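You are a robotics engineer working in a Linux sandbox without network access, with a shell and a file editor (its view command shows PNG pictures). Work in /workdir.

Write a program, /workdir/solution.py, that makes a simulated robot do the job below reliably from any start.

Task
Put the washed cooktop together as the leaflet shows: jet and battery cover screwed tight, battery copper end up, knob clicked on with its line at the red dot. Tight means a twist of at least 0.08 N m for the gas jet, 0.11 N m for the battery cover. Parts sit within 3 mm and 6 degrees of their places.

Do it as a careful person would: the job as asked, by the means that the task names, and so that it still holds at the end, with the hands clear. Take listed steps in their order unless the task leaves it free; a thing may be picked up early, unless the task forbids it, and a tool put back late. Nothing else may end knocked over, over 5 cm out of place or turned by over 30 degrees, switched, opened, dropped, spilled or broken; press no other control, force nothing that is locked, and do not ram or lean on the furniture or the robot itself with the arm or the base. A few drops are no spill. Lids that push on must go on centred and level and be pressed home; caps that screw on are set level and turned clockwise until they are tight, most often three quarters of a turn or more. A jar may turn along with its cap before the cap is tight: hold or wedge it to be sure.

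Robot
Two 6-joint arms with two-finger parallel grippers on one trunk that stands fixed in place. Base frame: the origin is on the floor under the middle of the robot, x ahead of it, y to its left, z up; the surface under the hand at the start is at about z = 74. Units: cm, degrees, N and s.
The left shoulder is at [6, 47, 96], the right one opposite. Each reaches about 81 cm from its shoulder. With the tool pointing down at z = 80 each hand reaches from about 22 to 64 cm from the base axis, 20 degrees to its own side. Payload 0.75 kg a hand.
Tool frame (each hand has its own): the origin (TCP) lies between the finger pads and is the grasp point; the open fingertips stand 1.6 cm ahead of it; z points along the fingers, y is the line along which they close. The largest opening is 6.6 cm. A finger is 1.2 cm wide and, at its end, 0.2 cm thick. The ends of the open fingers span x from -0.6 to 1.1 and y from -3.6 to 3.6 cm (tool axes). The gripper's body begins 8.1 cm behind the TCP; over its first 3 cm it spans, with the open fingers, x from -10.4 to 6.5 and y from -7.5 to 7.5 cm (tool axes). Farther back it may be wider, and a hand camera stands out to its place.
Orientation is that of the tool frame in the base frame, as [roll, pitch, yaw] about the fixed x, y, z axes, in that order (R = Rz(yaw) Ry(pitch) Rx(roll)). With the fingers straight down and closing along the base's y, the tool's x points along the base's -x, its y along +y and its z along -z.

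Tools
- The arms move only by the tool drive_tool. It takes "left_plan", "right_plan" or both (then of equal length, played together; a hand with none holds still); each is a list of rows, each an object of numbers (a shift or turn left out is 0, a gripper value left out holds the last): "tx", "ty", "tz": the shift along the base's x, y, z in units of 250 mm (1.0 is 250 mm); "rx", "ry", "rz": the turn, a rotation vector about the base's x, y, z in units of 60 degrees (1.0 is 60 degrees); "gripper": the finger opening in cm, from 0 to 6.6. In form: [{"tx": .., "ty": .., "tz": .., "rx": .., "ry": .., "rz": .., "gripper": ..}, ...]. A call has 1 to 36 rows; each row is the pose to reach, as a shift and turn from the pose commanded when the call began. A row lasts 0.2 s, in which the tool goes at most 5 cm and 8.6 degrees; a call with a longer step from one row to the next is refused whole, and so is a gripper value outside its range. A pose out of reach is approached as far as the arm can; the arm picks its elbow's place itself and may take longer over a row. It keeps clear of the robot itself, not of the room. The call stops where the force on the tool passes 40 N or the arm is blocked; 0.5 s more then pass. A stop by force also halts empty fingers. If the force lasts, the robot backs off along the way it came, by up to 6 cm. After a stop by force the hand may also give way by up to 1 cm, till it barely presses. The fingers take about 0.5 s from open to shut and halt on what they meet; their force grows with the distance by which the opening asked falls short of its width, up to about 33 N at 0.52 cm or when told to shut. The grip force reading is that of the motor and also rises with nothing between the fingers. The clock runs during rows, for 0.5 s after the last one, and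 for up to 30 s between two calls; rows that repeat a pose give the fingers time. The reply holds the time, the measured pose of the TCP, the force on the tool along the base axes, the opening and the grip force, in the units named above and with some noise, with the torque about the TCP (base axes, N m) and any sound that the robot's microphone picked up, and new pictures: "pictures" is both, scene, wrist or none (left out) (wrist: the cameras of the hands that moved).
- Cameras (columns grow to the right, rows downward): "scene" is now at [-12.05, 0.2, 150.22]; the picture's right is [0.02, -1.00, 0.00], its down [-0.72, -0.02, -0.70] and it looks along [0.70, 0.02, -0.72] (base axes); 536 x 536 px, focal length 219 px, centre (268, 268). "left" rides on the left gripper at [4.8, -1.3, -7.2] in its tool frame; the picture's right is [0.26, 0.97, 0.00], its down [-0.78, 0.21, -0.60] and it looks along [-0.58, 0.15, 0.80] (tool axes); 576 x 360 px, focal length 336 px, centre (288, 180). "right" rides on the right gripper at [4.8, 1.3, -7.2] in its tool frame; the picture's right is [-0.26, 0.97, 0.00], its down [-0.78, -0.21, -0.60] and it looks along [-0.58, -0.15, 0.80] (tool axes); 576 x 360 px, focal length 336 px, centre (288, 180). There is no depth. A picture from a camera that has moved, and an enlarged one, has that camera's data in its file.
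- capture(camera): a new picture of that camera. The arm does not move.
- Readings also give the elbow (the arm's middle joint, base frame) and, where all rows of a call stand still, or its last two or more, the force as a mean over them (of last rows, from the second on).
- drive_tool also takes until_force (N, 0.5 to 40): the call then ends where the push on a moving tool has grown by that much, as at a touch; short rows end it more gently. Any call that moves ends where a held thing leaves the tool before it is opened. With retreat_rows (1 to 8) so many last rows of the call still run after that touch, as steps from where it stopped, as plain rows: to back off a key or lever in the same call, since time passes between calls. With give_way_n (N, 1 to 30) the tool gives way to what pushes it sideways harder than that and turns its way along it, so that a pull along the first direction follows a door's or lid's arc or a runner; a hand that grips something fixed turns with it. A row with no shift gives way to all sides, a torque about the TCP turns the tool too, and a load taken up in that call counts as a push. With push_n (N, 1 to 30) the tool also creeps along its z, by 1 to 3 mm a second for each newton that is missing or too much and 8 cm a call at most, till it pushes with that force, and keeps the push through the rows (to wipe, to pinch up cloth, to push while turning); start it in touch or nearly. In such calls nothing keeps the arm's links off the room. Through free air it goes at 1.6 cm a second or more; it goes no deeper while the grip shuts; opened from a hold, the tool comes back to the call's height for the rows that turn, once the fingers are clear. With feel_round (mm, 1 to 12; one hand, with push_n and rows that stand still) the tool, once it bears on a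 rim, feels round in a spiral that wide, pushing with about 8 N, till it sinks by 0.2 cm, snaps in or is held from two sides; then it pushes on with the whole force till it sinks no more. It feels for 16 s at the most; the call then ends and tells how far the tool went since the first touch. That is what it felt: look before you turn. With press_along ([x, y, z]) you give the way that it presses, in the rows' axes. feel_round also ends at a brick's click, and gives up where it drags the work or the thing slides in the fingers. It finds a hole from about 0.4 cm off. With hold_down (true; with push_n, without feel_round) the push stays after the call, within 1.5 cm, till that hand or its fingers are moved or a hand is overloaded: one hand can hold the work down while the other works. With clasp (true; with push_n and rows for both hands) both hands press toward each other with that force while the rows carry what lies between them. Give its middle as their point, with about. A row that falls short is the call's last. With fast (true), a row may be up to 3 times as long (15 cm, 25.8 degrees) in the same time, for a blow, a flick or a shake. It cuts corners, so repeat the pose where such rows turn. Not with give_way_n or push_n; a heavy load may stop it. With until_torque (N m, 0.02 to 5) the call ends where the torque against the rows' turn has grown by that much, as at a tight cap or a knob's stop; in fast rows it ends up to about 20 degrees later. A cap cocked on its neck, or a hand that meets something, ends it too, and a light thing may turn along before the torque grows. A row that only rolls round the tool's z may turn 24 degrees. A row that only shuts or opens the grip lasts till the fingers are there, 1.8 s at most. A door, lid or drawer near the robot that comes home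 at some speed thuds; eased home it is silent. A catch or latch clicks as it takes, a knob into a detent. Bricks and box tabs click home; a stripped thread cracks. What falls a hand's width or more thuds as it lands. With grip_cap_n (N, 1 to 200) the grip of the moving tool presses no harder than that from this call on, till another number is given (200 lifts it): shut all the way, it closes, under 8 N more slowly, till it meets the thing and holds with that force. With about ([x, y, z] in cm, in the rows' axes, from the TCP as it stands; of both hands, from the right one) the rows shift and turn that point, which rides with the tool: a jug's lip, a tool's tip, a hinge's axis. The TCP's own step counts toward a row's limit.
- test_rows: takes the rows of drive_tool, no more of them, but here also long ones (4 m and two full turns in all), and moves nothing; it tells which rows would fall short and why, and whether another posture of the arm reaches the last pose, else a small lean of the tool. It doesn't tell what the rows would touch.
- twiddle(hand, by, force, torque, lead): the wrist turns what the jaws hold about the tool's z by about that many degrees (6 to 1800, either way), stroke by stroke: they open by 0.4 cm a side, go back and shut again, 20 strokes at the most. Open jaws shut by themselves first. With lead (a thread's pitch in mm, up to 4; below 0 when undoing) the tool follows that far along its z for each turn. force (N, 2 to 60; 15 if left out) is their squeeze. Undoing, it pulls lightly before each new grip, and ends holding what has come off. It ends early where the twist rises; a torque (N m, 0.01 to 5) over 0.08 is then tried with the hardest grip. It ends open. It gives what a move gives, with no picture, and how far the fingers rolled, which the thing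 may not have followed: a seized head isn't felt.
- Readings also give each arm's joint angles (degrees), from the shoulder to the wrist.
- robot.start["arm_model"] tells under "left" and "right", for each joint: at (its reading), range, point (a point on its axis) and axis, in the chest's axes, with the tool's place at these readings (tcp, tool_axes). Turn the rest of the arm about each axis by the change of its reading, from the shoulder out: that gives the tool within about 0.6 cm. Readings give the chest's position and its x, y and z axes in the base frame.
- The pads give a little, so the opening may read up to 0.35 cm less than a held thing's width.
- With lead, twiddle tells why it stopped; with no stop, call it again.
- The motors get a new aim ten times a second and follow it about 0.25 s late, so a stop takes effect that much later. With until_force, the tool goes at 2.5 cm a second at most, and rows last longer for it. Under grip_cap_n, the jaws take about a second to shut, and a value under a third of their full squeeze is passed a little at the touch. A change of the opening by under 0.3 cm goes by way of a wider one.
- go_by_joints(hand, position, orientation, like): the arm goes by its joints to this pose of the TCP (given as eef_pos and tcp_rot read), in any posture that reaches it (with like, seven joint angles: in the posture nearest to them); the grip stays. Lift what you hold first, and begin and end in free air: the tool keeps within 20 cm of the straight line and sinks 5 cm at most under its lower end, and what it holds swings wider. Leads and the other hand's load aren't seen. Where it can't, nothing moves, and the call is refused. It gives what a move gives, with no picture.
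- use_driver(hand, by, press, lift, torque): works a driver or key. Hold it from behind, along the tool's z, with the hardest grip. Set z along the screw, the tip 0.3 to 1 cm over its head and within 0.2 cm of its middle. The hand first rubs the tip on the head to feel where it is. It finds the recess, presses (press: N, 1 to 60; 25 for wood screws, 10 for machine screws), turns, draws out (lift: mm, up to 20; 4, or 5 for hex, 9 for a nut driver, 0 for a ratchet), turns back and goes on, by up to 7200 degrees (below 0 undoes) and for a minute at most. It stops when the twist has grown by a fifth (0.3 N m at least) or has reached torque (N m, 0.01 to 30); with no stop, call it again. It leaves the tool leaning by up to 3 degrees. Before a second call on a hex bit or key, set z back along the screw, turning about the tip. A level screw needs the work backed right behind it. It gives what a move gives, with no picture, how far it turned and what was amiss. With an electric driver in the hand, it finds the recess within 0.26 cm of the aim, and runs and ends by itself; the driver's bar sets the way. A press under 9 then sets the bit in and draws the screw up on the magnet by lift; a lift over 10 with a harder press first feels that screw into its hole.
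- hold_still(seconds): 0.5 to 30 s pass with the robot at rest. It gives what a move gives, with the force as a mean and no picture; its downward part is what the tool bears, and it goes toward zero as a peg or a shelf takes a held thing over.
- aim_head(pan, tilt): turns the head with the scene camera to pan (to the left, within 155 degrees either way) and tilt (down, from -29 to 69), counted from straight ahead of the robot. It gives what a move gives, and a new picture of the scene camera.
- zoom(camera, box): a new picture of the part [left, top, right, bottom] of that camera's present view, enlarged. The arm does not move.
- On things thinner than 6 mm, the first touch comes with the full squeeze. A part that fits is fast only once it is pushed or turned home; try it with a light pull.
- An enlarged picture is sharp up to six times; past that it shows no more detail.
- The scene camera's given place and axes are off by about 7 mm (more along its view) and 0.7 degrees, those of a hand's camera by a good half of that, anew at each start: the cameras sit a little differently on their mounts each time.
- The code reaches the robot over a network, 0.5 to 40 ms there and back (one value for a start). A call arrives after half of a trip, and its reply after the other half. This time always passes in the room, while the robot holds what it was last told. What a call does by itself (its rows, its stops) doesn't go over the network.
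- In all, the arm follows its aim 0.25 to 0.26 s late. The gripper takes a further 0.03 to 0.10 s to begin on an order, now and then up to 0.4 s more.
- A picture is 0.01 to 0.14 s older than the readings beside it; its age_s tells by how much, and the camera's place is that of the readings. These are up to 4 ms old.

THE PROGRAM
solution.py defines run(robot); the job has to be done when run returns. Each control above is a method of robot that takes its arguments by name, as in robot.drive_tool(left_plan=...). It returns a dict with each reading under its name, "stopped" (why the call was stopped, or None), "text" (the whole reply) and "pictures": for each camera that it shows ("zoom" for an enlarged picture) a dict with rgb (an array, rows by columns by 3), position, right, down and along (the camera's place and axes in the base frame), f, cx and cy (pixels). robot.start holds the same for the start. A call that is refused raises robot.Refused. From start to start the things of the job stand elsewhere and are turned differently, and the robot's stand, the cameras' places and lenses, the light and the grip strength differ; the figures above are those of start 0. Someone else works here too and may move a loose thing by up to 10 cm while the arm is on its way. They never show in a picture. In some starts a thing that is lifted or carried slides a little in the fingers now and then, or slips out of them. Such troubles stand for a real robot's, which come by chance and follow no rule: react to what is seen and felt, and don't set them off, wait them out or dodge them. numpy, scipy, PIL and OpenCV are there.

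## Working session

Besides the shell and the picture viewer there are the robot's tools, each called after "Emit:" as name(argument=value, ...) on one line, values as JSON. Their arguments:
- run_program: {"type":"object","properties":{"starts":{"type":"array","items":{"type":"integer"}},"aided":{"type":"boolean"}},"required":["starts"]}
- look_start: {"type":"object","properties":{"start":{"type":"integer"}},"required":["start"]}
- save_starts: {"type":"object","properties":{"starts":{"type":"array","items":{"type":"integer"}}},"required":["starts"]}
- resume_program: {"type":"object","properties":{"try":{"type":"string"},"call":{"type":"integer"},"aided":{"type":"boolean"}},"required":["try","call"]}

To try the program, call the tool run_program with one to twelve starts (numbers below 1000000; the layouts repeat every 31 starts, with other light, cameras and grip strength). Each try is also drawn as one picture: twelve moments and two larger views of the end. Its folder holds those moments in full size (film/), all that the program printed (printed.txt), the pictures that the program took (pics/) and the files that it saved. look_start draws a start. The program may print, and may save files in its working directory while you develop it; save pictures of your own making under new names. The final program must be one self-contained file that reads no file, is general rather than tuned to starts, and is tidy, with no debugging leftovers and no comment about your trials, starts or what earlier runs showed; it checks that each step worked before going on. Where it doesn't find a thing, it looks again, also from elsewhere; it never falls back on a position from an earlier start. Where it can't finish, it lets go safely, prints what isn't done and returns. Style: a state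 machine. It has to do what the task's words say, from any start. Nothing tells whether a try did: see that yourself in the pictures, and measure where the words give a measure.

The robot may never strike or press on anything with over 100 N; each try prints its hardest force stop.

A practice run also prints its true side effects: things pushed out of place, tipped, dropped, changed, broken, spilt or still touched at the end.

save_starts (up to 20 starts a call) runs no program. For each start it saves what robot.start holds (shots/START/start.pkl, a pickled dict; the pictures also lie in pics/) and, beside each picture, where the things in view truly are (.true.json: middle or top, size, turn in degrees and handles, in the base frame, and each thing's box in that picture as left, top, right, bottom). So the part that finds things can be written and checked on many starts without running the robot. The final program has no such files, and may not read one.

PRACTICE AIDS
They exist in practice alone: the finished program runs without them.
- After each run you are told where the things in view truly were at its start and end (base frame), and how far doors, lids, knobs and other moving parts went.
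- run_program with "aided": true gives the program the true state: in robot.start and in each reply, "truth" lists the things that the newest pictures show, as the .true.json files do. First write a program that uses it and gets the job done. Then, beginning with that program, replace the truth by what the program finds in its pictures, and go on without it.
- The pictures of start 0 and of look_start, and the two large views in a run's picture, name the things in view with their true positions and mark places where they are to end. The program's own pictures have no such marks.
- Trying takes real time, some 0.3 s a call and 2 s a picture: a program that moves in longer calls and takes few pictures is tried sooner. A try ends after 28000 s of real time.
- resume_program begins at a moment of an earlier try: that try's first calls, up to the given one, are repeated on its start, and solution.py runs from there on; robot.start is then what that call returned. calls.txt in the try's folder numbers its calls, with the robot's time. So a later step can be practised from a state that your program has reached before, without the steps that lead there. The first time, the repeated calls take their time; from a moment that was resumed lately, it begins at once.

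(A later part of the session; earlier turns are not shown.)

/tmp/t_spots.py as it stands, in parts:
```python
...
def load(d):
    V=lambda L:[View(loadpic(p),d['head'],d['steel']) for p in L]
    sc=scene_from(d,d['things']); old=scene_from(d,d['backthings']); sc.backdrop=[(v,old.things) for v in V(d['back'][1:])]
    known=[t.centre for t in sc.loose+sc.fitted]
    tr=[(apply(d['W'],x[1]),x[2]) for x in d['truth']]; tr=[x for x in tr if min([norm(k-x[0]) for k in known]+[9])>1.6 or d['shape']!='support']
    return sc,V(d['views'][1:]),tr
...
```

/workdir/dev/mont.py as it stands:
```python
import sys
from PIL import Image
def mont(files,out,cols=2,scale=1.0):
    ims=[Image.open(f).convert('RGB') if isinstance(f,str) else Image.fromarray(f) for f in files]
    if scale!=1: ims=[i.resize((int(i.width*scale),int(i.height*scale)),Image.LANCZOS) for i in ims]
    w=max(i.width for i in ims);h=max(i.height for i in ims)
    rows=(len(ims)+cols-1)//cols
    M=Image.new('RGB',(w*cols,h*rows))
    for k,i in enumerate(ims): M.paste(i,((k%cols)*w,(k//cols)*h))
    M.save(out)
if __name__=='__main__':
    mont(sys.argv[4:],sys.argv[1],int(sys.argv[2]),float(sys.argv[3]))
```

Emit:
run_program(starts=[156,157,158,159,172,182,187,213,244,275])

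```text
start 156: the program ran to its end; ended at 2018 s after 1203 calls; force stops 0; side effects: none; picture: runs/035_start156/film.png
truly, at the start (base frame, cm): single-burner cooktop middle [52.3, -1.0, 78.3], turned -89.0 degrees; drip guard middle [58.6, 37.3, 75.2], turned -84.0 degrees; burner cup middle [41.0, 25.2, 76.3], turned 179.0 degrees; flame ring middle [50.0, 21.5, 75.1], turned -123.0 degrees; burner crown middle [36.4, 37.8, 75.9], turned 87.0 degrees; burner cap middle [51.8, -17.8, 75.4], turned 104.0 degrees; pan support finger middle [39.1, -25.1, 78.6], turned -90.0 degrees; pan support finger middle [45.1, -25.1, 78.6], turned -90.0 degrees; pan support finger middle [51.1, -25.1, 78.6], turned -90.0 degrees; pan support finger middle [39.1, -38.1, 78.6], turned -90.0 degrees; pan support finger middle [45.1, -38.1, 78.6], turned -90.0 degrees; igniter battery middle [50.6, -45.1, 76.9], turned 1.0 degrees; gas jet middle [45.6, -51.8, 75.0], turned 171.0 degrees; battery cover middle [42.7, 44.2, 75.7], turned 33.0 degrees; gas knob middle [78.0, -34.4, 75.4], turned -44.0 degrees; cream parts tray middle [49.6, -32.0, 75.7], turned -90.0 degrees
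truly, at the end (base frame, cm): single-burner cooktop middle [52.2, -0.9, 78.3], turned -89.0 degrees; drip guard middle [54.7, -0.9, 81.6], turned 163.0 degrees; burner cup middle [54.7, -0.9, 82.7], turned 84.0 degrees; flame ring middle [54.8, -0.9, 84.7], turned -13.0 degrees; burner cap middle [54.8, -0.8, 87.0], turned -126.0 degrees; pan support finger middle [56.8, 5.7, 84.9], turned 73.0 degrees; pan support finger middle [49.1, 3.1, 84.9], turned 145.0 degrees; pan support finger middle [57.0, -7.5, 84.9], turned -71.0 degrees; pan support finger middle [49.2, -5.1, 84.9], turned -143.0 degrees; battery cover middle [40.4, 6.1, 82.2], turned -4.0 degrees; gas knob middle [40.8, -7.9, 82.2], turned -87.0 degrees; cream parts tray middle [49.5, -32.1, 75.7], turned -90.0 degrees; cream parts tray middle [49.5, 31.1, 74.8], turned -96.0 degrees
carry: the left arm was stopped: stopped in row 12 (left hand): the held thing left the tool; the commanded pose is now the measured one
pick: the fingers meet something on their way to the knob

start 157: the program ran to its end; ended at 1767 s after 1040 calls; force stops 0; side effects: none; picture: runs/035_start157/film.png
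truly, at the start (base frame, cm): single-burner cooktop middle [46.3, -1.2, 78.3], turned -88.0 degrees; drip guard middle [54.1, 32.4, 75.2], turned -172.0 degrees; burner cup middle [56.0, 50.2, 75.9], turned 50.0 degrees; flame ring middle [41.9, 18.7, 75.1], turned 46.0 degrees; burner crown middle [50.8, 19.1, 75.9], turned 40.0 degrees; burner cap middle [56.0, -30.2, 75.3], turned 66.0 degrees; pan support finger middle [33.5, -25.5, 78.6], turned -90.0 degrees; pan support finger middle [39.5, -25.5, 78.6], turned -90.0 degrees; pan support finger middle [45.5, -25.4, 78.6], turned -90.0 degrees; pan support finger middle [33.6, -38.5, 78.6], turned -90.0 degrees; pan support finger middle [39.6, -38.5, 78.6], turned -90.0 degrees; igniter battery middle [46.8, -45.6, 76.9], turned 73.0 degrees; gas jet middle [40.7, -51.2, 75.0], turned 89.0 degrees; battery cover middle [34.2, 19.7, 75.7], turned -143.0 degrees; gas knob middle [54.5, -37.9, 75.8], turned -172.0 degrees; cream parts tray middle [44.0, -32.3, 75.7], turned -90.0 degrees
truly, at the end (base frame, cm): single-burner cooktop middle [46.3, -1.2, 78.3], turned -89.0 degrees; drip guard middle [48.8, -1.1, 81.6], turned 127.0 degrees; burner cup middle [48.8, -1.1, 82.7], turned 30.0 degrees; flame ring middle [48.7, -1.2, 84.7], turned 78.0 degrees; burner crown middle [48.8, -1.2, 85.3], turned 54.0 degrees; burner cap middle [48.8, -1.2, 87.0], turned 51.0 degrees; pan support finger middle [43.1, 2.8, 84.9], turned 145.0 degrees; pan support finger middle [55.8, -1.0, 84.9], turned 1.0 degrees; pan support finger middle [43.3, -5.4, 84.9], turned -143.0 degrees; pan support finger middle [51.1, -7.7, 84.9], turned -71.0 degrees; pan support finger middle [50.8, 5.5, 84.9], turned 73.0 degrees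; battery cover middle [34.4, 5.7, 82.2], turned -96.0 degrees; gas knob middle [35.0, -8.3, 82.2], turned -89.0 degrees; cream parts tray middle [44.1, -32.4, 75.7], turned -90.0 degrees; cream parts tray middle [46.2, 29.0, 74.8], turned -91.0 degrees

start 158: the program ran to its end; ended at 1928 s after 1145 calls; force stops 0; side effects: none; picture: runs/035_start158/film.png
truly, at the start (base frame, cm): single-burner cooktop middle [52.7, -1.2, 78.3], turned -88.0 degrees; drip guard middle [55.1, 35.9, 75.2], turned -32.0 degrees; burner cup middle [34.9, 50.7, 75.9], turned -103.0 degrees; flame ring middle [39.2, 28.5, 75.1], turned 59.0 degrees; burner crown middle [48.3, 16.4, 75.9], turned 98.0 degrees; burner cap middle [72.7, -32.1, 74.9], turned 104.0 degrees; pan support finger middle [39.1, -25.1, 78.6], turned -90.0 degrees; pan support finger middle [45.1, -25.1, 78.6], turned -90.0 degrees; pan support finger middle [51.1, -25.1, 78.6], turned -90.0 degrees; pan support finger middle [39.1, -38.1, 78.6], turned -90.0 degrees; pan support finger middle [45.1, -38.1, 78.6], turned -90.0 degrees; igniter battery middle [61.0, -52.1, 76.5], turned 58.0 degrees; gas jet middle [62.6, -43.8, 75.4], turned 59.0 degrees; battery cover middle [38.1, 20.1, 75.7], turned 34.0 degrees; gas knob middle [60.5, -37.4, 75.8], turned 53.0 degrees; cream parts tray middle [49.6, 29.0, 74.8], turned -90.0 degrees
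truly, at the end (base frame, cm): single-burner cooktop middle [52.6, -1.2, 78.3], turned -89.0 degrees; drip guard middle [55.2, -1.1, 81.6], turned -137.0 degrees; burner cup middle [55.1, -1.2, 82.7], turned 7.0 degrees; flame ring middle [55.1, -1.1, 84.7], turned 150.0 degrees; burner crown middle [55.2, -1.1, 85.3], turned 148.0 degrees; burner cap middle [55.2, -1.1, 87.0], turned 134.0 degrees; pan support finger middle [62.2, -1.0, 84.9], turned 1.0 degrees; pan support finger middle [49.5, 2.9, 84.9], turned 145.0 degrees; pan support finger middle [49.6, -5.3, 84.9], turned -143.0 degrees; pan support finger middle [57.2, 5.6, 84.9], turned 73.0 degrees; pan support finger middle [57.5, -7.7, 84.9], turned -71.0 degrees; battery cover middle [40.7, 5.8, 82.2], turned 84.0 degrees; gas knob middle [41.3, -8.2, 82.2], turned -90.0 degrees; cream parts tray middle [49.6, -32.0, 75.7], turned -90.0 degrees; cream parts tray middle [49.6, 29.0, 74.8], turned -90.0 degrees
insert: the pan support 1 does not go in

start 159: the program ran to its end; ended at 1674 s after 980 calls; force stops 0; side effects: none; picture: runs/035_start159/film.png
truly, at the start (base frame, cm): single-burner cooktop middle [43.0, -1.5, 78.3], turned -89.0 degrees; drip guard middle [50.6, 34.5, 75.2], turned -90.0 degrees; burner cup middle [33.0, 20.2, 76.3], turned 28.0 degrees; flame ring middle [37.1, 40.1, 75.1], turned 176.0 degrees; burner crown middle [42.9, 20.5, 75.9], turned -87.0 degrees; burner cap middle [53.7, -45.0, 75.4], turned 129.0 degrees; pan support finger middle [33.4, -25.9, 78.6], turned -88.0 degrees; pan support finger middle [39.4, -25.6, 78.6], turned -88.0 degrees; pan support finger middle [45.4, -25.3, 78.6], turned -88.0 degrees; pan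 support finger middle [34.0, -38.8, 78.6], turned -88.0 degrees; pan support finger middle [40.0, -38.6, 78.6], turned -88.0 degrees; igniter battery middle [46.1, -37.3, 76.9], turned -51.0 degrees; gas jet middle [70.9, -38.0, 75.0], turned 167.0 degrees; battery cover middle [39.3, 47.9, 75.3], turned 137.0 degrees; gas knob middle [51.7, -31.8, 75.8], turned -82.0 degrees; cream parts tray middle [44.2, -32.2, 75.7], turned -88.0 degrees
truly, at the end (base frame, cm): single-burner cooktop middle [42.8, -1.6, 78.3], turned -89.0 degrees; drip guard middle [45.4, -1.5, 81.6], turned -66.0 degrees; burner cup middle [45.4, -1.6, 82.7], turned -33.0 degrees; flame ring middle [45.3, -1.5, 84.7], turned -71.0 degrees; burner crown middle [45.3, -1.6, 85.3], turned -162.0 degrees; burner cap middle [45.3, -1.6, 87.0], turned 107.0 degrees; pan support finger middle [52.3, -1.5, 84.9], turned 1.0 degrees; pan support finger middle [47.6, -8.2, 84.9], turned -71.0 degrees; pan support finger middle [39.8, -5.7, 84.9], turned -143.0 degrees; pan support finger middle [47.4, 5.1, 84.9], turned 73.0 degrees; pan support finger middle [39.7, 2.5, 84.9], turned 145.0 degrees; battery cover middle [31.0, 5.5, 82.2], turned 85.0 degrees; gas knob middle [31.4, -8.5, 82.2], turned -89.0 degrees; cream parts tray middle [44.2, -32.3, 75.7], turned -88.0 degrees; cream parts tray middle [44.6, 29.0, 74.8], turned -90.0 degrees

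start 172: the program ran to its end; ended at 1880 s after 1128 calls; force stops 0; side effects: none; picture: runs/035_start172/film.png
truly, at the start (base frame, cm): single-burner cooktop middle [52.1, -1.5, 78.3], turned -90.0 degrees; drip guard middle [56.9, 32.2, 75.2], turned 163.0 degrees; burner cup middle [36.5, 20.3, 76.3], turned -169.0 degrees; flame ring middle [55.0, 16.8, 75.1], turned 48.0 degrees; burner crown middle [35.9, 40.2, 75.9], turned -35.0 degrees; burner cap middle [68.2, -18.6, 74.9], turned 127.0 degrees; pan support finger middle [39.1, -25.1, 78.6], turned -90.0 degrees; pan support finger middle [45.1, -25.1, 78.6], turned -90.0 degrees; pan support finger middle [51.1, -25.1, 78.6], turned -90.0 degrees; pan support finger middle [39.1, -38.1, 78.6], turned -90.0 degrees; pan support finger middle [45.1, -38.1, 78.6], turned -90.0 degrees; igniter battery middle [45.9, -43.8, 76.9], turned 28.0 degrees; gas jet middle [58.8, -39.2, 75.4], turned 134.0 degrees; battery cover middle [43.0, 36.4, 75.7], turned 114.0 degrees; gas knob middle [56.2, -33.7, 75.8], turned 6.0 degrees; cream parts tray middle [49.6, -32.0, 75.7], turned -90.0 degrees
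truly, at the end (base frame, cm): single-burner cooktop middle [52.0, -1.6, 78.3], turned -90.0 degrees; drip guard middle [54.5, -1.5, 81.6], turned 109.0 degrees; burner cup middle [54.7, -1.6, 82.7], turned -61.0 degrees; flame ring middle [54.6, -1.6, 84.7], turned 66.0 degrees; burner crown middle [54.6, -1.6, 85.3], turned 74.0 degrees; burner cap middle [54.6, -1.7, 87.0], turned 135.0 degrees; pan support finger middle [48.9, 2.5, 84.9], turned 144.0 degrees; pan support finger middle [48.9, -5.7, 84.9], turned -144.0 degrees; pan support finger middle [56.7, 5.0, 84.9], turned 72.0 degrees; pan support finger middle [56.6, -8.2, 84.9], turned -72.0 degrees; battery cover middle [40.3, 5.7, 82.2], turned 137.0 degrees; gas knob middle [40.5, -8.3, 82.2], turned -91.0 degrees; cream parts tray middle [49.0, -32.3, 75.7], turned -89.0 degrees; cream parts tray middle [49.3, 28.7, 74.8], turned -91.0 degrees
pick: the drip guard is not where it was

start 182: the program ran to its end; ended at 1820 s after 1078 calls; force stops 0; side effects: none; picture: runs/035_start182/film.png
truly, at the start (base frame, cm): single-burner cooktop middle [50.5, -1.3, 78.3], turned -92.0 degrees; drip guard middle [58.0, 37.3, 75.2], turned -74.0 degrees; burner cup middle [38.8, 19.2, 76.3], turned 147.0 degrees; flame ring middle [48.2, 20.4, 75.1], turned 31.0 degrees; burner crown middle [43.0, 36.1, 75.9], turned -140.0 degrees; burner cap middle [67.2, -18.9, 75.0], turned 76.0 degrees; pan support finger middle [39.1, -25.1, 78.6], turned -90.0 degrees; pan support finger middle [45.1, -25.1, 78.6], turned -90.0 degrees; pan support finger middle [51.1, -25.1, 78.6], turned -90.0 degrees; pan support finger middle [39.1, -38.1, 78.6], turned -90.0 degrees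; pan support finger middle [45.1, -38.1, 78.6], turned -90.0 degrees; igniter battery middle [52.4, -46.2, 76.9], turned 139.0 degrees; gas jet middle [55.8, -43.9, 75.4], turned 95.0 degrees; battery cover middle [42.9, 42.2, 75.7], turned -125.0 degrees; gas knob middle [55.4, -25.8, 75.8], turned -97.0 degrees; cream parts tray middle [49.6, -32.0, 75.7], turned -90.0 degrees
truly, at the end (base frame, cm): single-burner cooktop middle [50.5, -1.3, 78.3], turned -92.0 degrees; drip guard middle [53.0, -1.5, 81.6], turned 176.0 degrees; burner cup middle [53.0, -1.4, 82.7], turned -117.0 degrees; flame ring middle [53.1, -1.3, 84.7], turned 68.0 degrees; burner crown middle [53.1, -1.4, 85.3], turned -64.0 degrees; burner cap middle [53.1, -1.5, 87.0], turned 71.0 degrees; pan support finger middle [60.0, -1.6, 84.9], turned -2.0 degrees; pan support finger middle [47.5, 2.9, 84.9], turned 142.0 degrees; pan support finger middle [47.3, -5.3, 84.9], turned -146.0 degrees; pan support finger middle [55.4, 5.2, 84.9], turned 70.0 degrees; pan support finger middle [55.0, -8.1, 84.9], turned -74.0 degrees; battery cover middle [39.0, 6.3, 82.2], turned -97.0 degrees; gas knob middle [38.8, -7.7, 82.2], turned -92.0 degrees; cream parts tray middle [49.4, -32.1, 75.7], turned -90.0 degrees; cream parts tray middle [49.4, 29.9, 74.8], turned -95.0 degrees
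pick: the drip guard is not where it was

start 187: the program ran to its end; ended at 1943 s after 1149 calls; force stops 0; side effects: none; picture: runs/035_start187/film.png
truly, at the start (base frame, cm): single-burner cooktop middle [52.3, -1.0, 78.3], turned -89.0 degrees; drip guard middle [58.6, 37.3, 75.2], turned -84.0 degrees; burner cup middle [41.0, 25.2, 76.3], turned 179.0 degrees; flame ring middle [50.0, 21.5, 75.1], turned -123.0 degrees; burner crown middle [36.4, 37.8, 75.9], turned 87.0 degrees; burner cap middle [51.8, -17.8, 75.4], turned 104.0 degrees; pan support finger middle [39.1, -25.1, 78.6], turned -90.0 degrees; pan support finger middle [45.1, -25.1, 78.6], turned -90.0 degrees; pan support finger middle [51.1, -25.1, 78.6], turned -90.0 degrees; pan support finger middle [39.1, -38.1, 78.6], turned -90.0 degrees; pan support finger middle [45.1, -38.1, 78.6], turned -90.0 degrees; igniter battery middle [50.6, -45.1, 76.9], turned 1.0 degrees; gas jet middle [45.6, -51.8, 75.0], turned 171.0 degrees; battery cover middle [42.7, 44.2, 75.7], turned 33.0 degrees; gas knob middle [78.0, -34.4, 75.4], turned -44.0 degrees; cream parts tray middle [49.6, -32.0, 75.7], turned -90.0 degrees
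truly, at the end (base frame, cm): single-burner cooktop middle [52.3, -1.0, 78.3], turned -89.0 degrees; drip guard middle [54.7, -0.9, 81.6], turned -70.0 degrees; burner cup middle [54.8, -0.9, 82.7], turned 82.0 degrees; flame ring middle [54.8, -0.9, 84.7], turned -92.0 degrees; burner crown middle [54.8, -0.9, 85.3], turned -141.0 degrees; burner cap middle [54.8, -1.0, 87.0], turned -135.0 degrees; pan support finger middle [56.9, 5.7, 84.9], turned 73.0 degrees; pan support finger middle [49.1, 3.1, 84.9], turned 145.0 degrees; pan support finger middle [61.8, -0.8, 84.9], turned 1.0 degrees; pan support finger middle [57.0, -7.6, 84.9], turned -71.0 degrees; pan support finger middle [49.2, -5.1, 84.9], turned -143.0 degrees; battery cover middle [40.4, 6.1, 82.2], turned 13.0 degrees; gas knob middle [40.9, -7.9, 82.2], turned -87.0 degrees; cream parts tray middle [49.5, -32.1, 75.7], turned -90.0 degrees; cream parts tray middle [49.4, 31.1, 74.8], turned -96.0 degrees

start 213: the program ran to its end; ended at 2621 s after 962 calls; force stops 0; side effects: gr pan on the floor; picture: runs/035_start213/film.png
truly, at the start (base frame, cm): single-burner cooktop middle [50.5, -1.3, 78.3], turned -92.0 degrees; drip guard middle [58.0, 37.3, 75.2], turned -74.0 degrees; burner cup middle [38.8, 19.2, 76.3], turned 147.0 degrees; flame ring middle [48.2, 20.4, 75.1], turned 31.0 degrees; burner crown middle [43.0, 36.1, 75.9], turned -140.0 degrees; burner cap middle [67.2, -18.9, 75.0], turned 76.0 degrees; pan support finger middle [39.1, -25.1, 78.6], turned -90.0 degrees; pan support finger middle [45.1, -25.1, 78.6], turned -90.0 degrees; pan support finger middle [51.1, -25.1, 78.6], turned -90.0 degrees; pan support finger middle [39.1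, -38.1, 78.6], turned -90.0 degrees; pan support finger middle [45.1, -38.1, 78.6], turned -90.0 degrees; igniter battery middle [52.4, -46.2, 76.9], turned 139.0 degrees; gas jet middle [55.8, -43.9, 75.4], turned 95.0 degrees; battery cover middle [42.9, 42.2, 75.7], turned -125.0 degrees; gas knob middle [55.4, -25.8, 75.8], turned -97.0 degrees; cream parts tray middle [49.6, -32.0, 75.7], turned -90.0 degrees
truly, at the end (base frame, cm): single-burner cooktop middle [50.5, -2.5, 78.3], turned -95.0 degrees; burner cup middle [42.3, 15.6, 76.3], turned 155.0 degrees; flame ring middle [51.8, 17.2, 75.1], turned 43.0 degrees; burner crown middle [47.6, 15.6, 75.9], turned -157.0 degrees; burner cap middle [67.2, -18.9, 75.0], turned 76.0 degrees; pan support finger middle [39.1, -25.1, 78.6], turned -90.0 degrees; pan support finger middle [45.1, -25.1, 78.6], turned -90.0 degrees; pan support finger middle [51.1, -25.1, 78.6], turned -90.0 degrees; pan support finger middle [39.1, -38.1, 78.6], turned -90.0 degrees; pan support finger middle [45.1, -38.1, 78.6], turned -90.0 degrees; igniter battery middle [52.4, -46.2, 76.9], turned 139.0 degrees; gas jet middle [53.0, -2.7, 81.8], turned -104.0 degrees; battery cover middle [45.7, 18.3, 75.7], turned -126.0 degrees; gas knob middle [55.4, -25.8, 75.8], turned -98.0 degrees; cream parts tray middle [49.6, -32.0, 75.7], turned -90.0 degrees; cream parts tray middle [50.6, 29.2, 74.8], turned -82.0 degrees
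carry: the left arm was stopped: stopped in row 9 (left hand): the arm was blocked (hand on something outside); the commanded pose is now the measured one
choose: the drip guard is not to be seen
choose: the drip guard is not to be seen
choose: the drip guard is not to be seen
choose: the drip guard is not to be seen
choose: the drip guard is not to be seen
choose: the drip guard is not to be seen
choose: the drip guard is not to be seen
choose: the drip guard is not to be seen
Not done: drip guard, burner cup, flame ring, burner crown, burner cap, pan support 1, pan support 2, pan support 5, pan support 3, pan support 4, battery, knob, battery cover

start 244: the program ran to its end; ended at 1929 s after 1154 calls; force stops 0; side effects: none; picture: runs/035_start244/film.png
truly, at the start (base frame, cm): single-burner cooktop middle [50.5, -1.3, 78.3], turned -92.0 degrees; drip guard middle [58.0, 37.3, 75.2], turned -74.0 degrees; burner cup middle [38.8, 19.2, 76.3], turned 147.0 degrees; flame ring middle [48.2, 20.4, 75.1], turned 31.0 degrees; burner crown middle [43.0, 36.1, 75.9], turned -140.0 degrees; burner cap middle [67.2, -18.9, 75.0], turned 76.0 degrees; pan support finger middle [39.1, -25.1, 78.6], turned -90.0 degrees; pan support finger middle [45.1, -25.1, 78.6], turned -90.0 degrees; pan support finger middle [51.1, -25.1, 78.6], turned -90.0 degrees; pan support finger middle [39.1, -38.1, 78.6], turned -90.0 degrees; pan support finger middle [45.1, -38.1, 78.6], turned -90.0 degrees; igniter battery middle [52.4, -46.2, 76.9], turned 139.0 degrees; gas jet middle [55.8, -43.9, 75.4], turned 95.0 degrees; battery cover middle [42.9, 42.2, 75.7], turned -125.0 degrees; gas knob middle [55.4, -25.8, 75.8], turned -97.0 degrees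; cream parts tray middle [49.6, -32.0, 75.7], turned -90.0 degrees
truly, at the end (base frame, cm): single-burner cooktop middle [50.5, -1.3, 78.3], turned -92.0 degrees; drip guard middle [53.0, -1.3, 81.6], turned -93.0 degrees; burner cup middle [53.0, -1.4, 82.7], turned -115.0 degrees; flame ring middle [53.0, -1.5, 84.7], turned 76.0 degrees; burner crown middle [53.1, -1.5, 85.3], turned -83.0 degrees; burner cap middle [53.1, -1.5, 87.0], turned 69.0 degrees; pan support finger middle [60.0, -1.6, 84.9], turned -2.0 degrees; pan support finger middle [47.6, 2.9, 84.9], turned 142.0 degrees; pan support finger middle [47.3, -5.3, 84.9], turned -146.0 degrees; pan support finger middle [55.4, 5.1, 84.9], turned 70.0 degrees; pan support finger middle [55.0, -8.1, 84.9], turned -74.0 degrees; battery cover middle [39.0, 6.2, 82.2], turned -78.0 degrees; gas knob middle [38.8, -7.8, 82.2], turned -92.0 degrees; cream parts tray middle [49.6, -32.0, 75.7], turned -90.0 degrees; cream parts tray middle [49.4, 29.8, 74.8], turned -95.0 degrees
pick: the fingers did not get the drip guard
pick: the battery cover is not where it was

start 275: the program ran to its end; ended at 1829 s after 1080 calls; force stops 0; side effects: none; picture: runs/035_start275/film.png
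truly, at the start (base frame, cm): single-burner cooktop middle [50.5, -1.3, 78.3], turned -92.0 degrees; drip guard middle [58.0, 37.3, 75.2], turned -74.0 degrees; burner cup middle [38.8, 19.2, 76.3], turned 147.0 degrees; flame ring middle [48.2, 20.4, 75.1], turned 31.0 degrees; burner crown middle [43.0, 36.1, 75.9], turned -140.0 degrees; burner cap middle [67.2, -18.9, 75.0], turned 76.0 degrees; pan support finger middle [39.1, -25.1, 78.6], turned -90.0 degrees; pan support finger middle [45.1, -25.1, 78.6], turned -90.0 degrees; pan support finger middle [51.1, -25.1, 78.6], turned -90.0 degrees; pan support finger middle [39.1, -38.1, 78.6], turned -90.0 degrees; pan support finger middle [45.1, -38.1, 78.6], turned -90.0 degrees; igniter battery middle [52.4, -46.2, 76.9], turned 139.0 degrees; gas jet middle [55.8, -43.9, 75.4], turned 95.0 degrees; battery cover middle [42.9, 42.2, 75.7], turned -125.0 degrees; gas knob middle [55.4, -25.8, 75.8], turned -97.0 degrees; cream parts tray middle [49.6, -32.0, 75.7], turned -90.0 degrees
truly, at the end (base frame, cm): single-burner cooktop middle [50.3, -1.6, 78.3], turned -92.0 degrees; drip guard middle [52.9, -1.7, 81.6], turned -74.0 degrees; burner cup middle [52.8, -1.7, 82.7], turned -116.0 degrees; flame ring middle [52.8, -1.6, 84.7], turned 89.0 degrees; burner cap middle [52.9, -1.7, 87.0], turned 65.0 degrees; pan support finger middle [59.8, -2.0, 84.9], turned -2.0 degrees; pan support finger middle [47.4, 2.7, 84.9], turned 142.0 degrees; pan support finger middle [47.0, -5.5, 84.9], turned -146.0 degrees; pan support finger middle [55.3, 4.9, 84.9], turned 70.0 degrees; pan support finger middle [54.8, -8.4, 84.9], turned -74.0 degrees; battery cover middle [38.9, 6.1, 82.2], turned -100.0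 degrees; gas knob middle [38.6, -7.9, 82.2], turned -92.0 degrees; cream parts tray middle [49.4, -32.2, 75.7], turned -90.0 degrees; cream parts tray middle [49.4, 29.9, 74.8], turned -95.0 degrees
choose: the knob is not where it was
```

```bash
cd /workdir && cp solution.py /tmp/solution_035.py; cp -r src /tmp/src_035; R=runs/035_start213; ls $R/film; ls $R/pics | grep png | awk -F_ '$1>=215 && $1<=330' | tr '\n' ' '; echo; awk '$2>=470 && $2<=640' $R/calls.txt | awk '{printf "%s:%s:%s  ", $1,$2,$4}'
```

```text
00_0s.png
01_58s.png
02_113s.png
03_233s.png
04_371s.png
05_569s.png
06_952s.png
07_1180s.png
08_1462s.png
09_1813s.png
10_2239s.png
11_2621s.png
220_zoom.png 228_zoom.png 238_zoom.png 249_zoom.png 258_zoom.png 268_zoom.png 278_zoom.png 287_zoom.png 297_zoom.png 308_zoom.png 309_right.png 311_zoom.png 312_right.png 316_left.png 318_left.png 320_left.png 
231:470.6:drive_tool  232:470.6:zoom  233:472.0:drive_tool  234:473.0:drive_tool  235:474.1:drive_tool  236:475.1:drive_tool  237:478.9:drive_tool  238:479.8:drive_tool  239:480.9:drive_tool  240:484.7:drive_tool  241:484.8:zoom  242:486.1:drive_tool  243:487.1:drive_tool  244:488.2:drive_tool  245:489.2:drive_tool  246:491.6:drive_tool  247:492.6:drive_tool  248:493.7:drive_tool  249:495.5:drive_tool  250:495.5:zoom  251:496.9:drive_tool  252:497.9:drive_tool  253:499.0:drive_tool  254:500.0:drive_tool  255:505.7:drive_tool  256:506.7:drive_tool  257:507.9:drive_tool  258:511.6:drive_tool  259:511.6:zoom  260:513.1:drive_tool  261:514.2:drive_tool  262:515.2:drive_tool  263:517.4:drive_tool  264:518.4:drive_tool  265:519.5:drive_tool  266:521.3:drive_tool  267:522.2:drive_tool  268:523.2:drive_tool  269:525.1:drive_tool  270:525.2:zoom  271:525.7:capture  272:530.7:drive_tool  273:530.7:zoom  274:530.8:capture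  275:536.3:drive_tool  276:540.6:drive_tool  277:540.6:capture  278:544.7:drive_tool  279:544.7:capture  280:553.6:drive_tool  281:553.7:capture  282:554.8:drive_tool  283:555.7:drive_tool  284:556.7:drive_tool  285:557.6:drive_tool  286:558.6:drive_tool  287:559.5:drive_tool  288:560.5:drive_tool  289:561.5:drive_tool  290:562.4:drive_tool  291:563.4:drive_tool  292:569.1:drive_tool  293:571.3:drive_tool  294:571.3:zoom  295:574.2:drive_tool  296:578.4:drive_tool  297:578.4:zoom  298:578.5:zoom  299:578.5:zoom  300:578.5:zoom  301:578.6:zoom  302:578.6:zoom  303:578.7:zoom  304:598.1:drive_tool  305:598.1:capture  306:601.5:drive_tool  307:601.6:capture  308:614.8:drive_tool  309:614.8:capture  310:618.9:drive_tool  311:618.9:capture  312:628.2:drive_tool  313:628.2:capture  314:630.7:drive_tool  315:630.7:capture  316:639.7:drive_tool  317:639.7:capture  
```

View /workdir/runs/035_start213/film.png

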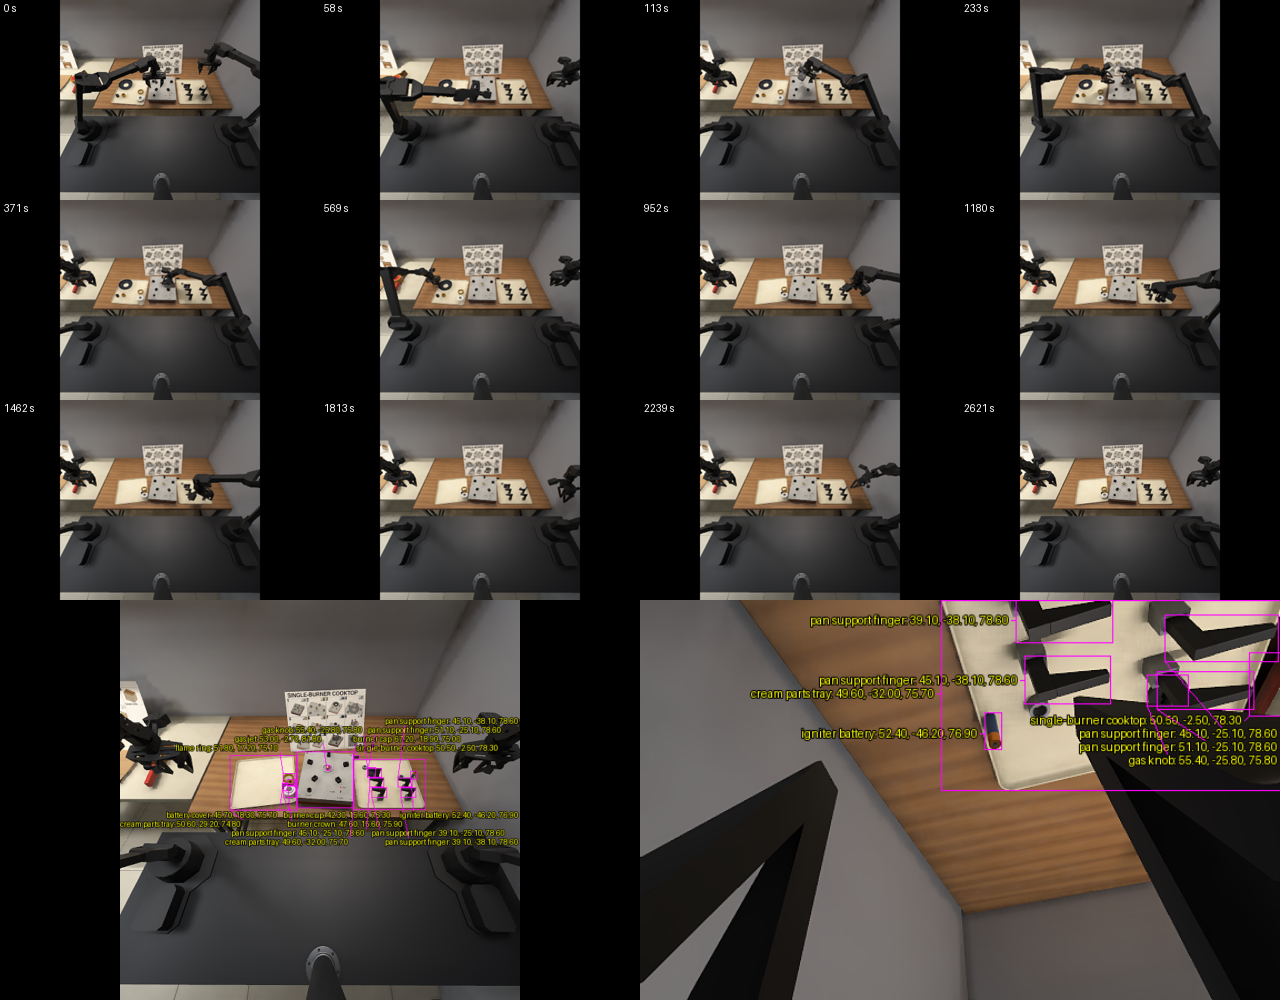

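```bash
cd /workdir && R=runs/035_start213; P=$R/pics; ls $P | grep png | awk -F_ '$1>=316 && $1<=365' | tr '\n' ' '; python3 - <<'EOF'
import json,glob
for f in sorted(glob.glob('/workdir/runs/035_start213/pics/3[1-4]*.json')):
    if 'true' in f: continue
    d=json.load(open(f)); print(f.split('/')[-1],{k:v for k,v in d.items() if k in('position','time','along','age_s')})
EOF
```

```text
316_left.png 318_left.png 320_left.png 334_zoom.png 337_zoom.png 338_zoom.png 339_zoom.png 340_zoom.png 341_zoom.png 342_zoom.png 343_zoom.png 345_left.png 348_left.png 350_left.png 352_left.png 354_left.png 356_left.png 359_left.png 361_left.png 364_right.png 311_zoom.json {'position': [46.87, 15.7, 88.83], 'along': [0.3478, -0.9277, -0.1358], 'age_s': 0.02}
312_right.json {'position': [50.67, -12.35, 89.23], 'along': [0.2636, 0.9457, -0.1906], 'age_s': 0.04}
316_left.json {'position': [46.88, 36.54, 91.27], 'along': [0.6488, 0.0385, -0.76], 'age_s': 0.04}
318_left.json {'position': [49.34, 22.02, 83.19], 'along': [0.5127, 0.8136, -0.2742], 'age_s': 0.034}
320_left.json {'position': [50.89, 44.83, 85.91], 'along': [0.7088, -0.0086, -0.7054], 'age_s': 0.025}
334_zoom.json {'position': [-12.95, 0.09, 148.96], 'along': [0.5809, 0.0059, -0.814], 'age_s': 0.035}
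337_zoom.json {'position': [-12.96, 0.08, 148.96], 'along': [0.5809, 0.0059, -0.8139], 'age_s': 0.044}
338_zoom.json {'position': [-12.96, 0.08, 148.96], 'along': [0.5809, 0.0059, -0.8139], 'age_s': 0.027}
339_zoom.json {'position': [-12.96, 0.08, 148.96], 'along': [0.5809, 0.0059, -0.8139], 'age_s': 0.02}
340_zoom.json {'position': [-12.96, 0.08, 148.96], 'along': [0.5809, 0.0059, -0.8139], 'age_s': 0.027}
341_zoom.json {'position': [-12.96, 0.08, 148.96], 'along': [0.5809, 0.0059, -0.8139], 'age_s': 0.044}
342_zoom.json {'position': [-12.96, 0.08, 148.96], 'along': [0.5809, 0.0059, -0.8139], 'age_s': 0.027}
343_zoom.json {'position': [-12.96, 0.08, 148.96], 'along': [0.5809, 0.0059, -0.8139], 'age_s': 0.02}
345_left.json {'position': [35.29, 66.42, 92.95], 'along': [0.853, -0.2699, -0.4467], 'age_s': 0.022}
348_left.json {'position': [38.55, 76.2, 86.43], 'along': [0.6774, -0.7293, -0.0965], 'age_s': 0.036}
```

```bash
cd /workdir && P=runs/035_start213/pics; python3 dev/mont.py /tmp/m.png 3 0.8 $P/316_left.png $P/318_left.png $P/320_left.png $P/334_zoom.png $P/338_zoom.png runs/035_start213/film/05_569s.png; grep -n "^class Arm" -A235 solution.py
```

```text
808:class Arm:
809-    """One arm with its hand and camera. Its poses are true ones, by way of its calibration."""
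810-
811-    def __init__(self, rig, side):
812-        self.rig, self.side = rig, side
813-        self.outward = 1 if side == "left" else -1
814-        self.chain = Chain(rig.reply["arm_model"][side], np.array(rig.reply["chest position"]))
815-        self.palm = palm_shape(-self.outward)
816-        picture = rig.reply["pictures"][side]
817-        self.given_mount = inverse(self.read_pose()) @ given_place(picture)
818-        self.lens = {key: picture[key] for key in ("f", "cx", "cy")}
819-        self.aim = self.q       # the posture that the arm would settle in if it had no play
820-        self.steel = None
821-        self.shunned = []       # tool poses in which the present step has had trouble
822-        self.set_errors(np.zeros(18))
823-        self.parked = self.joints_for(shift(30, 46 * self.outward, 104) @ leaning(0, 10))
824-
825-    def set_errors(self, errors):
826-        """Takes on errors of the joints' zeros, of the camera's mount and of the arm's footing."""
827-        at = pose(at=self.chain.shoulder)
828-        self.zeros, self.mount = errors[:6], self.given_mount @ from_twist(errors[6:12])
829-        self.footing = at @ from_twist(errors[12:]) @ inverse(at)
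830-
831-    def reading(self, name):
832-        return self.rig.reply[f"{self.side}_{name}"]
833-
834-    def read_pose(self):
835-        turned = Rotation.from_euler("xyz", self.reading("tcp_rot"), degrees=True)
836-        return pose(turned.as_matrix(), self.reading("eef_pos"))
837-
838-    @property
839-    def q(self):
840-        return self.chain.joints(self.read_pose())
841-
842-    @property
843-    def opening(self):
844-        return float(np.clip(self.reading("grip_width"), 0, WIDEST))
845-
846-    @property
847-    def tool(self):
848-        return self.tool_at(self.q)
849-
850-    @property
851-    def is_parked(self):
852-        return np.abs(self.q - self.parked).max() < 4
853-
854-    def tool_at(self, q):
855-        return self.footing @ self.chain.tool(q + self.zeros)
856-
857-    def joints_for(self, T):
858-        return self.chain.joints(inverse(self.footing) @ T) - self.zeros
859-
860-    def reaches(self, T):
861-        return allowed(self.joints_for(T))
862-
863-    def fingers(self, T=None, opening=None):
864-        """The fingers and their knuckles as things."""
865-        T = self.tool if T is None else T
866-        opening = round(self.opening if opening is None else opening, 2)
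867-        return [Thing(finger_shape(opening), T), Thing(knuckle_shape(opening), T)]
868-
869-    def body(self, q=None):
870-        """The arm and its hand as things, but for the fingers."""
871-        upper, fore, tool = self.chain.links((self.q if q is None else q) + self.zeros)
872-        return [Thing(shape, self.footing @ T)
873-                for shape, T in ((self.palm, tool), (LINK, fore), (LINK, upper))]
874-
875-    def whole(self):
876-        return self.fingers() + self.body()
877-
878-    def send(self, shifts, **options):
879-        """Plays rows, each a shift and turn from the present command, and maybe an opening."""
880-        scale = dict(tx=25, ty=25, tz=25, rx=60, ry=60, rz=60, gripper=1)
881-        rows = [{key: float(value / scale[key]) for key, value in zip(scale, row)}
882-                for row in shifts]
883-        return self.rig.call("drive_tool", **{f"{self.side}_plan": rows}, **options)
884-
885-    def follow(self, path, opening=None, pushing=False, **options):
886-        """Leads the joints along at most 28 postures, taking up their play on the way.
887-
888-        With `pushing`, the command stays as far ahead of the arm as it has got by now.
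889-        """
890-        last, stretch, rows = self.q, np.zeros(6), [np.zeros(6)]
891-        command = self.chain.tool(self.aim + JOINT_SAG)
892-        lag = self.aim - last if pushing else unloaded(self.aim - last)
893-        for q in path:
894-            move = np.where(np.abs(q - last) > 0.06, q - last, 0)
895-            lag = taken_up(lag, np.sign(move))
896-            last, stretch = last + move, move + stretch * (move * stretch >= 0)
897-            row = difference(self.chain.tool(q + lag + JOINT_SAG), command)
898-            count = int(max(norm((row - rows[-1]).reshape(2, 3)) / (4.9, 8.4))) + 1
899-            rows += list(np.linspace(rows[-1], row, count + 1)[1:])
900-        rows = [row if opening is None else np.r_[row, opening] for row in rows[1:]]
901-        reply = self.send(rows + rows[-1:], **options)
902-        short, way = path[-1] - self.q, np.sign(stretch)
903-        lag = taken_up(short + lag, way * ((stretch - short) * way > 0.1))
904-        self.aim = self.q + (-JOINT_SAG if reply["stopped"] else lag if pushing else unloaded(lag))
905-        return reply["stopped"]
906-
907-    def relax(self):
908-        """Takes the command back to where the arm stands, so that no motor pulls."""
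909-        q = self.q
910-        row = difference(self.chain.tool(q + JOINT_SAG), self.chain.tool(self.aim + JOINT_SAG))
911-        self.aim = self.q - JOINT_SAG if self.send([row] * 2)["stopped"] else q
912-
913-    def move(self, path, opening=None, pushing=False):
914-        stopped = self.follow(path, opening, pushing)
915-        if stopped:
916-            raise Trouble(f"the {self.side} arm was stopped: {stopped}")
917-
918-    def travel(self, postures, opening=None):
919-        """Goes through some postures in free air, gathering and losing speed gently."""
920-        postures = np.array([self.q, *postures])
921-        fine = np.concatenate([np.linspace(a, b, 16, endpoint=False)
922-                               for a, b in zip(postures, postures[1:])] + [postures[-1:]])
923-        tools = [self.chain.tool(q) for q in fine]
924-        moves = [difference(a, b) for a, b in zip(tools, tools[1:])]
925-        costs = [max(norm(move[:3]) / 2.8, norm(move[3:]) / 5.5, np.abs(dq).max() / 8.0, 1e-6)
926-                 for move, dq in zip(moves, np.diff(fine, axis=0))]
927-        total = np.r_[0, np.cumsum(costs)]
928-        count = int(total[-1]) + 3
929-        speeds = np.minimum(np.minimum(np.arange(1, count + 1), np.arange(count, 0, -1)), 2.5)
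930-        marks = np.cumsum(speeds) / speeds.sum() * total[-1]
931-        path = np.array([np.interp(marks, total, joint) for joint in fine.T]).T
932-        for piece in np.array_split(path, -(-count // 28)):
933-            self.move(piece, opening)
934-
935-    def slide(self, goal, step=0.7):
936-        """Takes the tool straight to a pose nearby."""
937-        start = self.tool
938-        move = difference(goal, start)
939-        count = min(int(max(norm(move[:3]) / step, norm(move[3:]) / 3)) + 1, 28)
940-        self.move([self.joints_for(displaced(start, move * (k + 1) / count)) for k in range(count)])
941-
942-    def steering(self, tip, shoulder=True):
943-        """The matrix from a small move of a frame that rides on the tool to the joints' moves.
944-
945-        The wrist does as much as it can, since it has less play than shoulder and elbow.
946-        """
947-        q, here = self.q, self.tool @ tip
948-        weights = np.diag(1 / np.array([0.03, 0.03, 0.06, 1, 1, 1]))
949-        slopes = [100 * difference(self.tool_at(q + dq) @ tip, here) for dq in np.eye(6) / 100]
950-        sparing = np.diag([0, 3 if shoulder else 1000, 2, 0, 0, 0])
951-        return np.linalg.pinv(np.r_[weights @ np.transpose(slopes), sparing])[:, :6] @ weights
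952-
953-    def nudge(self, wanted, tip, pushing=False, stride=(0, 0, 0)):
954-        """Shifts and turns a frame that rides on the tool a little, while the arm may stride on."""
955-        whole = self.joints_for(shift(*stride) @ self.tool) - self.q
956-        dq = whole + self.steering(tip) @ wanted
957-        if dq[1] * (self.aim - self.q)[1] < 0 and abs(dq[1]) < 0.17:
958-            dq = whole + self.steering(tip, shoulder=False) @ wanted
959-        self.move([self.q + dq], pushing=pushing)
960-
961-    def circle(self, tip, radius):
962-        """Takes a frame that rides on the tool round a small level circle, keeping the push."""
963-        steering = self.steering(tip, shoulder=False)[:, :2]
964-        ring = [turn(2, angle)[:2, 0] * radius for angle in range(0, 390, 30)] + [np.zeros(2)]
965-        self.move([self.q + steering @ point for point in ring], pushing=True)
966-
967-    def settle(self, goal, tip=np.eye(4), within=0.08):
968-        """Corrects the arm's sag and play till a frame that rides on the tool is at its goal."""
969-        if norm(difference(goal, self.tool @ tip) / (0.8, 0.8, 0.8, 4, 4, 4)) > 1:
970-            self.slide(goal @ inverse(tip))
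971-        asked, start = np.zeros(3), self.tool @ tip
972-        for attempt in range(8):
973-            error = difference(goal, self.tool @ tip)
974-            held_up = norm(asked - difference(self.tool @ tip, start)[:3]) > 1.3
975-            if held_up or norm(error / (1, 1, 2, 25, 25, 25)) < within * (1 + 0.1 * attempt):
976-                break
977-            self.nudge(0.8 * error, tip)
978-            asked += 0.8 * error[:3]
979-
980-    def advance(self, goal, tip=np.eye(4), away=UP, mouth=0.0, slack=np.inf):
981-        """Takes a frame that rides on the tool along a line to its goal, or till it is held up.
982-
983-        It stops to centre just before the distance `mouth`, and feels for the way in if it is held
984-        up by more than `slack`. Returns how far from the goal it stays.
985-        """
986-        short, pauses, radii = 0.0, 0, [0.15, 0.25, 0.35]
987-        for _ in range(80):
988-            error = difference(goal, self.tool @ tip)
989-            left, step = -error[:3] @ away, 0.0
990-            error[:3] += left * away
991-            if left < 0.06 or short > 0.55 and (left < slack or not radii):
992-                return left
993-            if short > 0.55:
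994-                self.circle(tip, radii.pop(0))
995-            else:
996-                if 0 < left - mouth < 0.45 and norm(error[:3]) > 0.07 and pauses < 4 * bool(mouth):
997-                    pauses += 1
998-                elif short > 0.15:
999-                    step = 0.2
1000-                else:
1001-                    step = min(left + 0.03, 0.5 if left - mouth > 1.5 else 0.3)
1002-                x, y, z = -step * away
1003-                self.nudge(0.7 * error + (0, 0, z, 0, 0, 0), tip, pushing=True, stride=(x, y, 0))
1004-            gained = left - difference(self.tool @ tip, goal)[:3] @ away
1005-            short = 0.0 if gained > 0.15 else max(short + step - gained, 0)
1006-        raise Trouble(f"the {self.side} hand makes no headway")
1007-
1008-    def swing(self, point, angle, **options):
1009-        """Turns the tool about the upright through a point; tells why it was stopped, if it was."""
1010-        axis, start = pose(at=point), self.tool
1011-        path = [self.joints_for(axis @ turn(2, part) @ inverse(axis) @ start)
1012-                for part in np.linspace(0, angle, int(abs(angle) / 5) + 2)[1:]]
1013-        return self.follow(path, **options)
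1014-
1015-    def grip(self, opening):
1016-        """Shuts the fingers, or opens them and makes sure that they did."""
1017-        for _ in range(3):
1018-            stopped = self.send([[0, 0, 0, 0, 0, 0, opening]] * 2)["stopped"]
1019-            if stopped:
1020-                self.aim = self.q - JOINT_SAG
1021-            elif self.opening > opening - 0.3:
1022-                return
1023-        raise Trouble(f"the {self.side} hand's fingers are held up")
1024-
1025-    def look(self, target=None, radius=None):
1026-        """A picture of the hand's camera, enlarged round a target if there is one."""
1027-        return self.rig.look(self.side, self.lens, lambda: self.tool @ self.mount, self.steel,
1028-                             target, radius)
1029-
1030-
1031-class Rig:
1032-    """The robot, and the newest readings that it gave."""
1033-
1034-    def __init__(self, robot):
1035-        self.robot, self.reply, self.sounds = robot, dict(robot.start), []
1036-        self.left, self.right = Arm(self, "left"), Arm(self, "right")
1037-        self.arms = (self.left, self.right)
1038-
1039-    def other(self, arm):
1040-        return self.left if arm is self.right else self.right
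1041-
1042-    def call(self, control, **arguments):
1043-        try:
```

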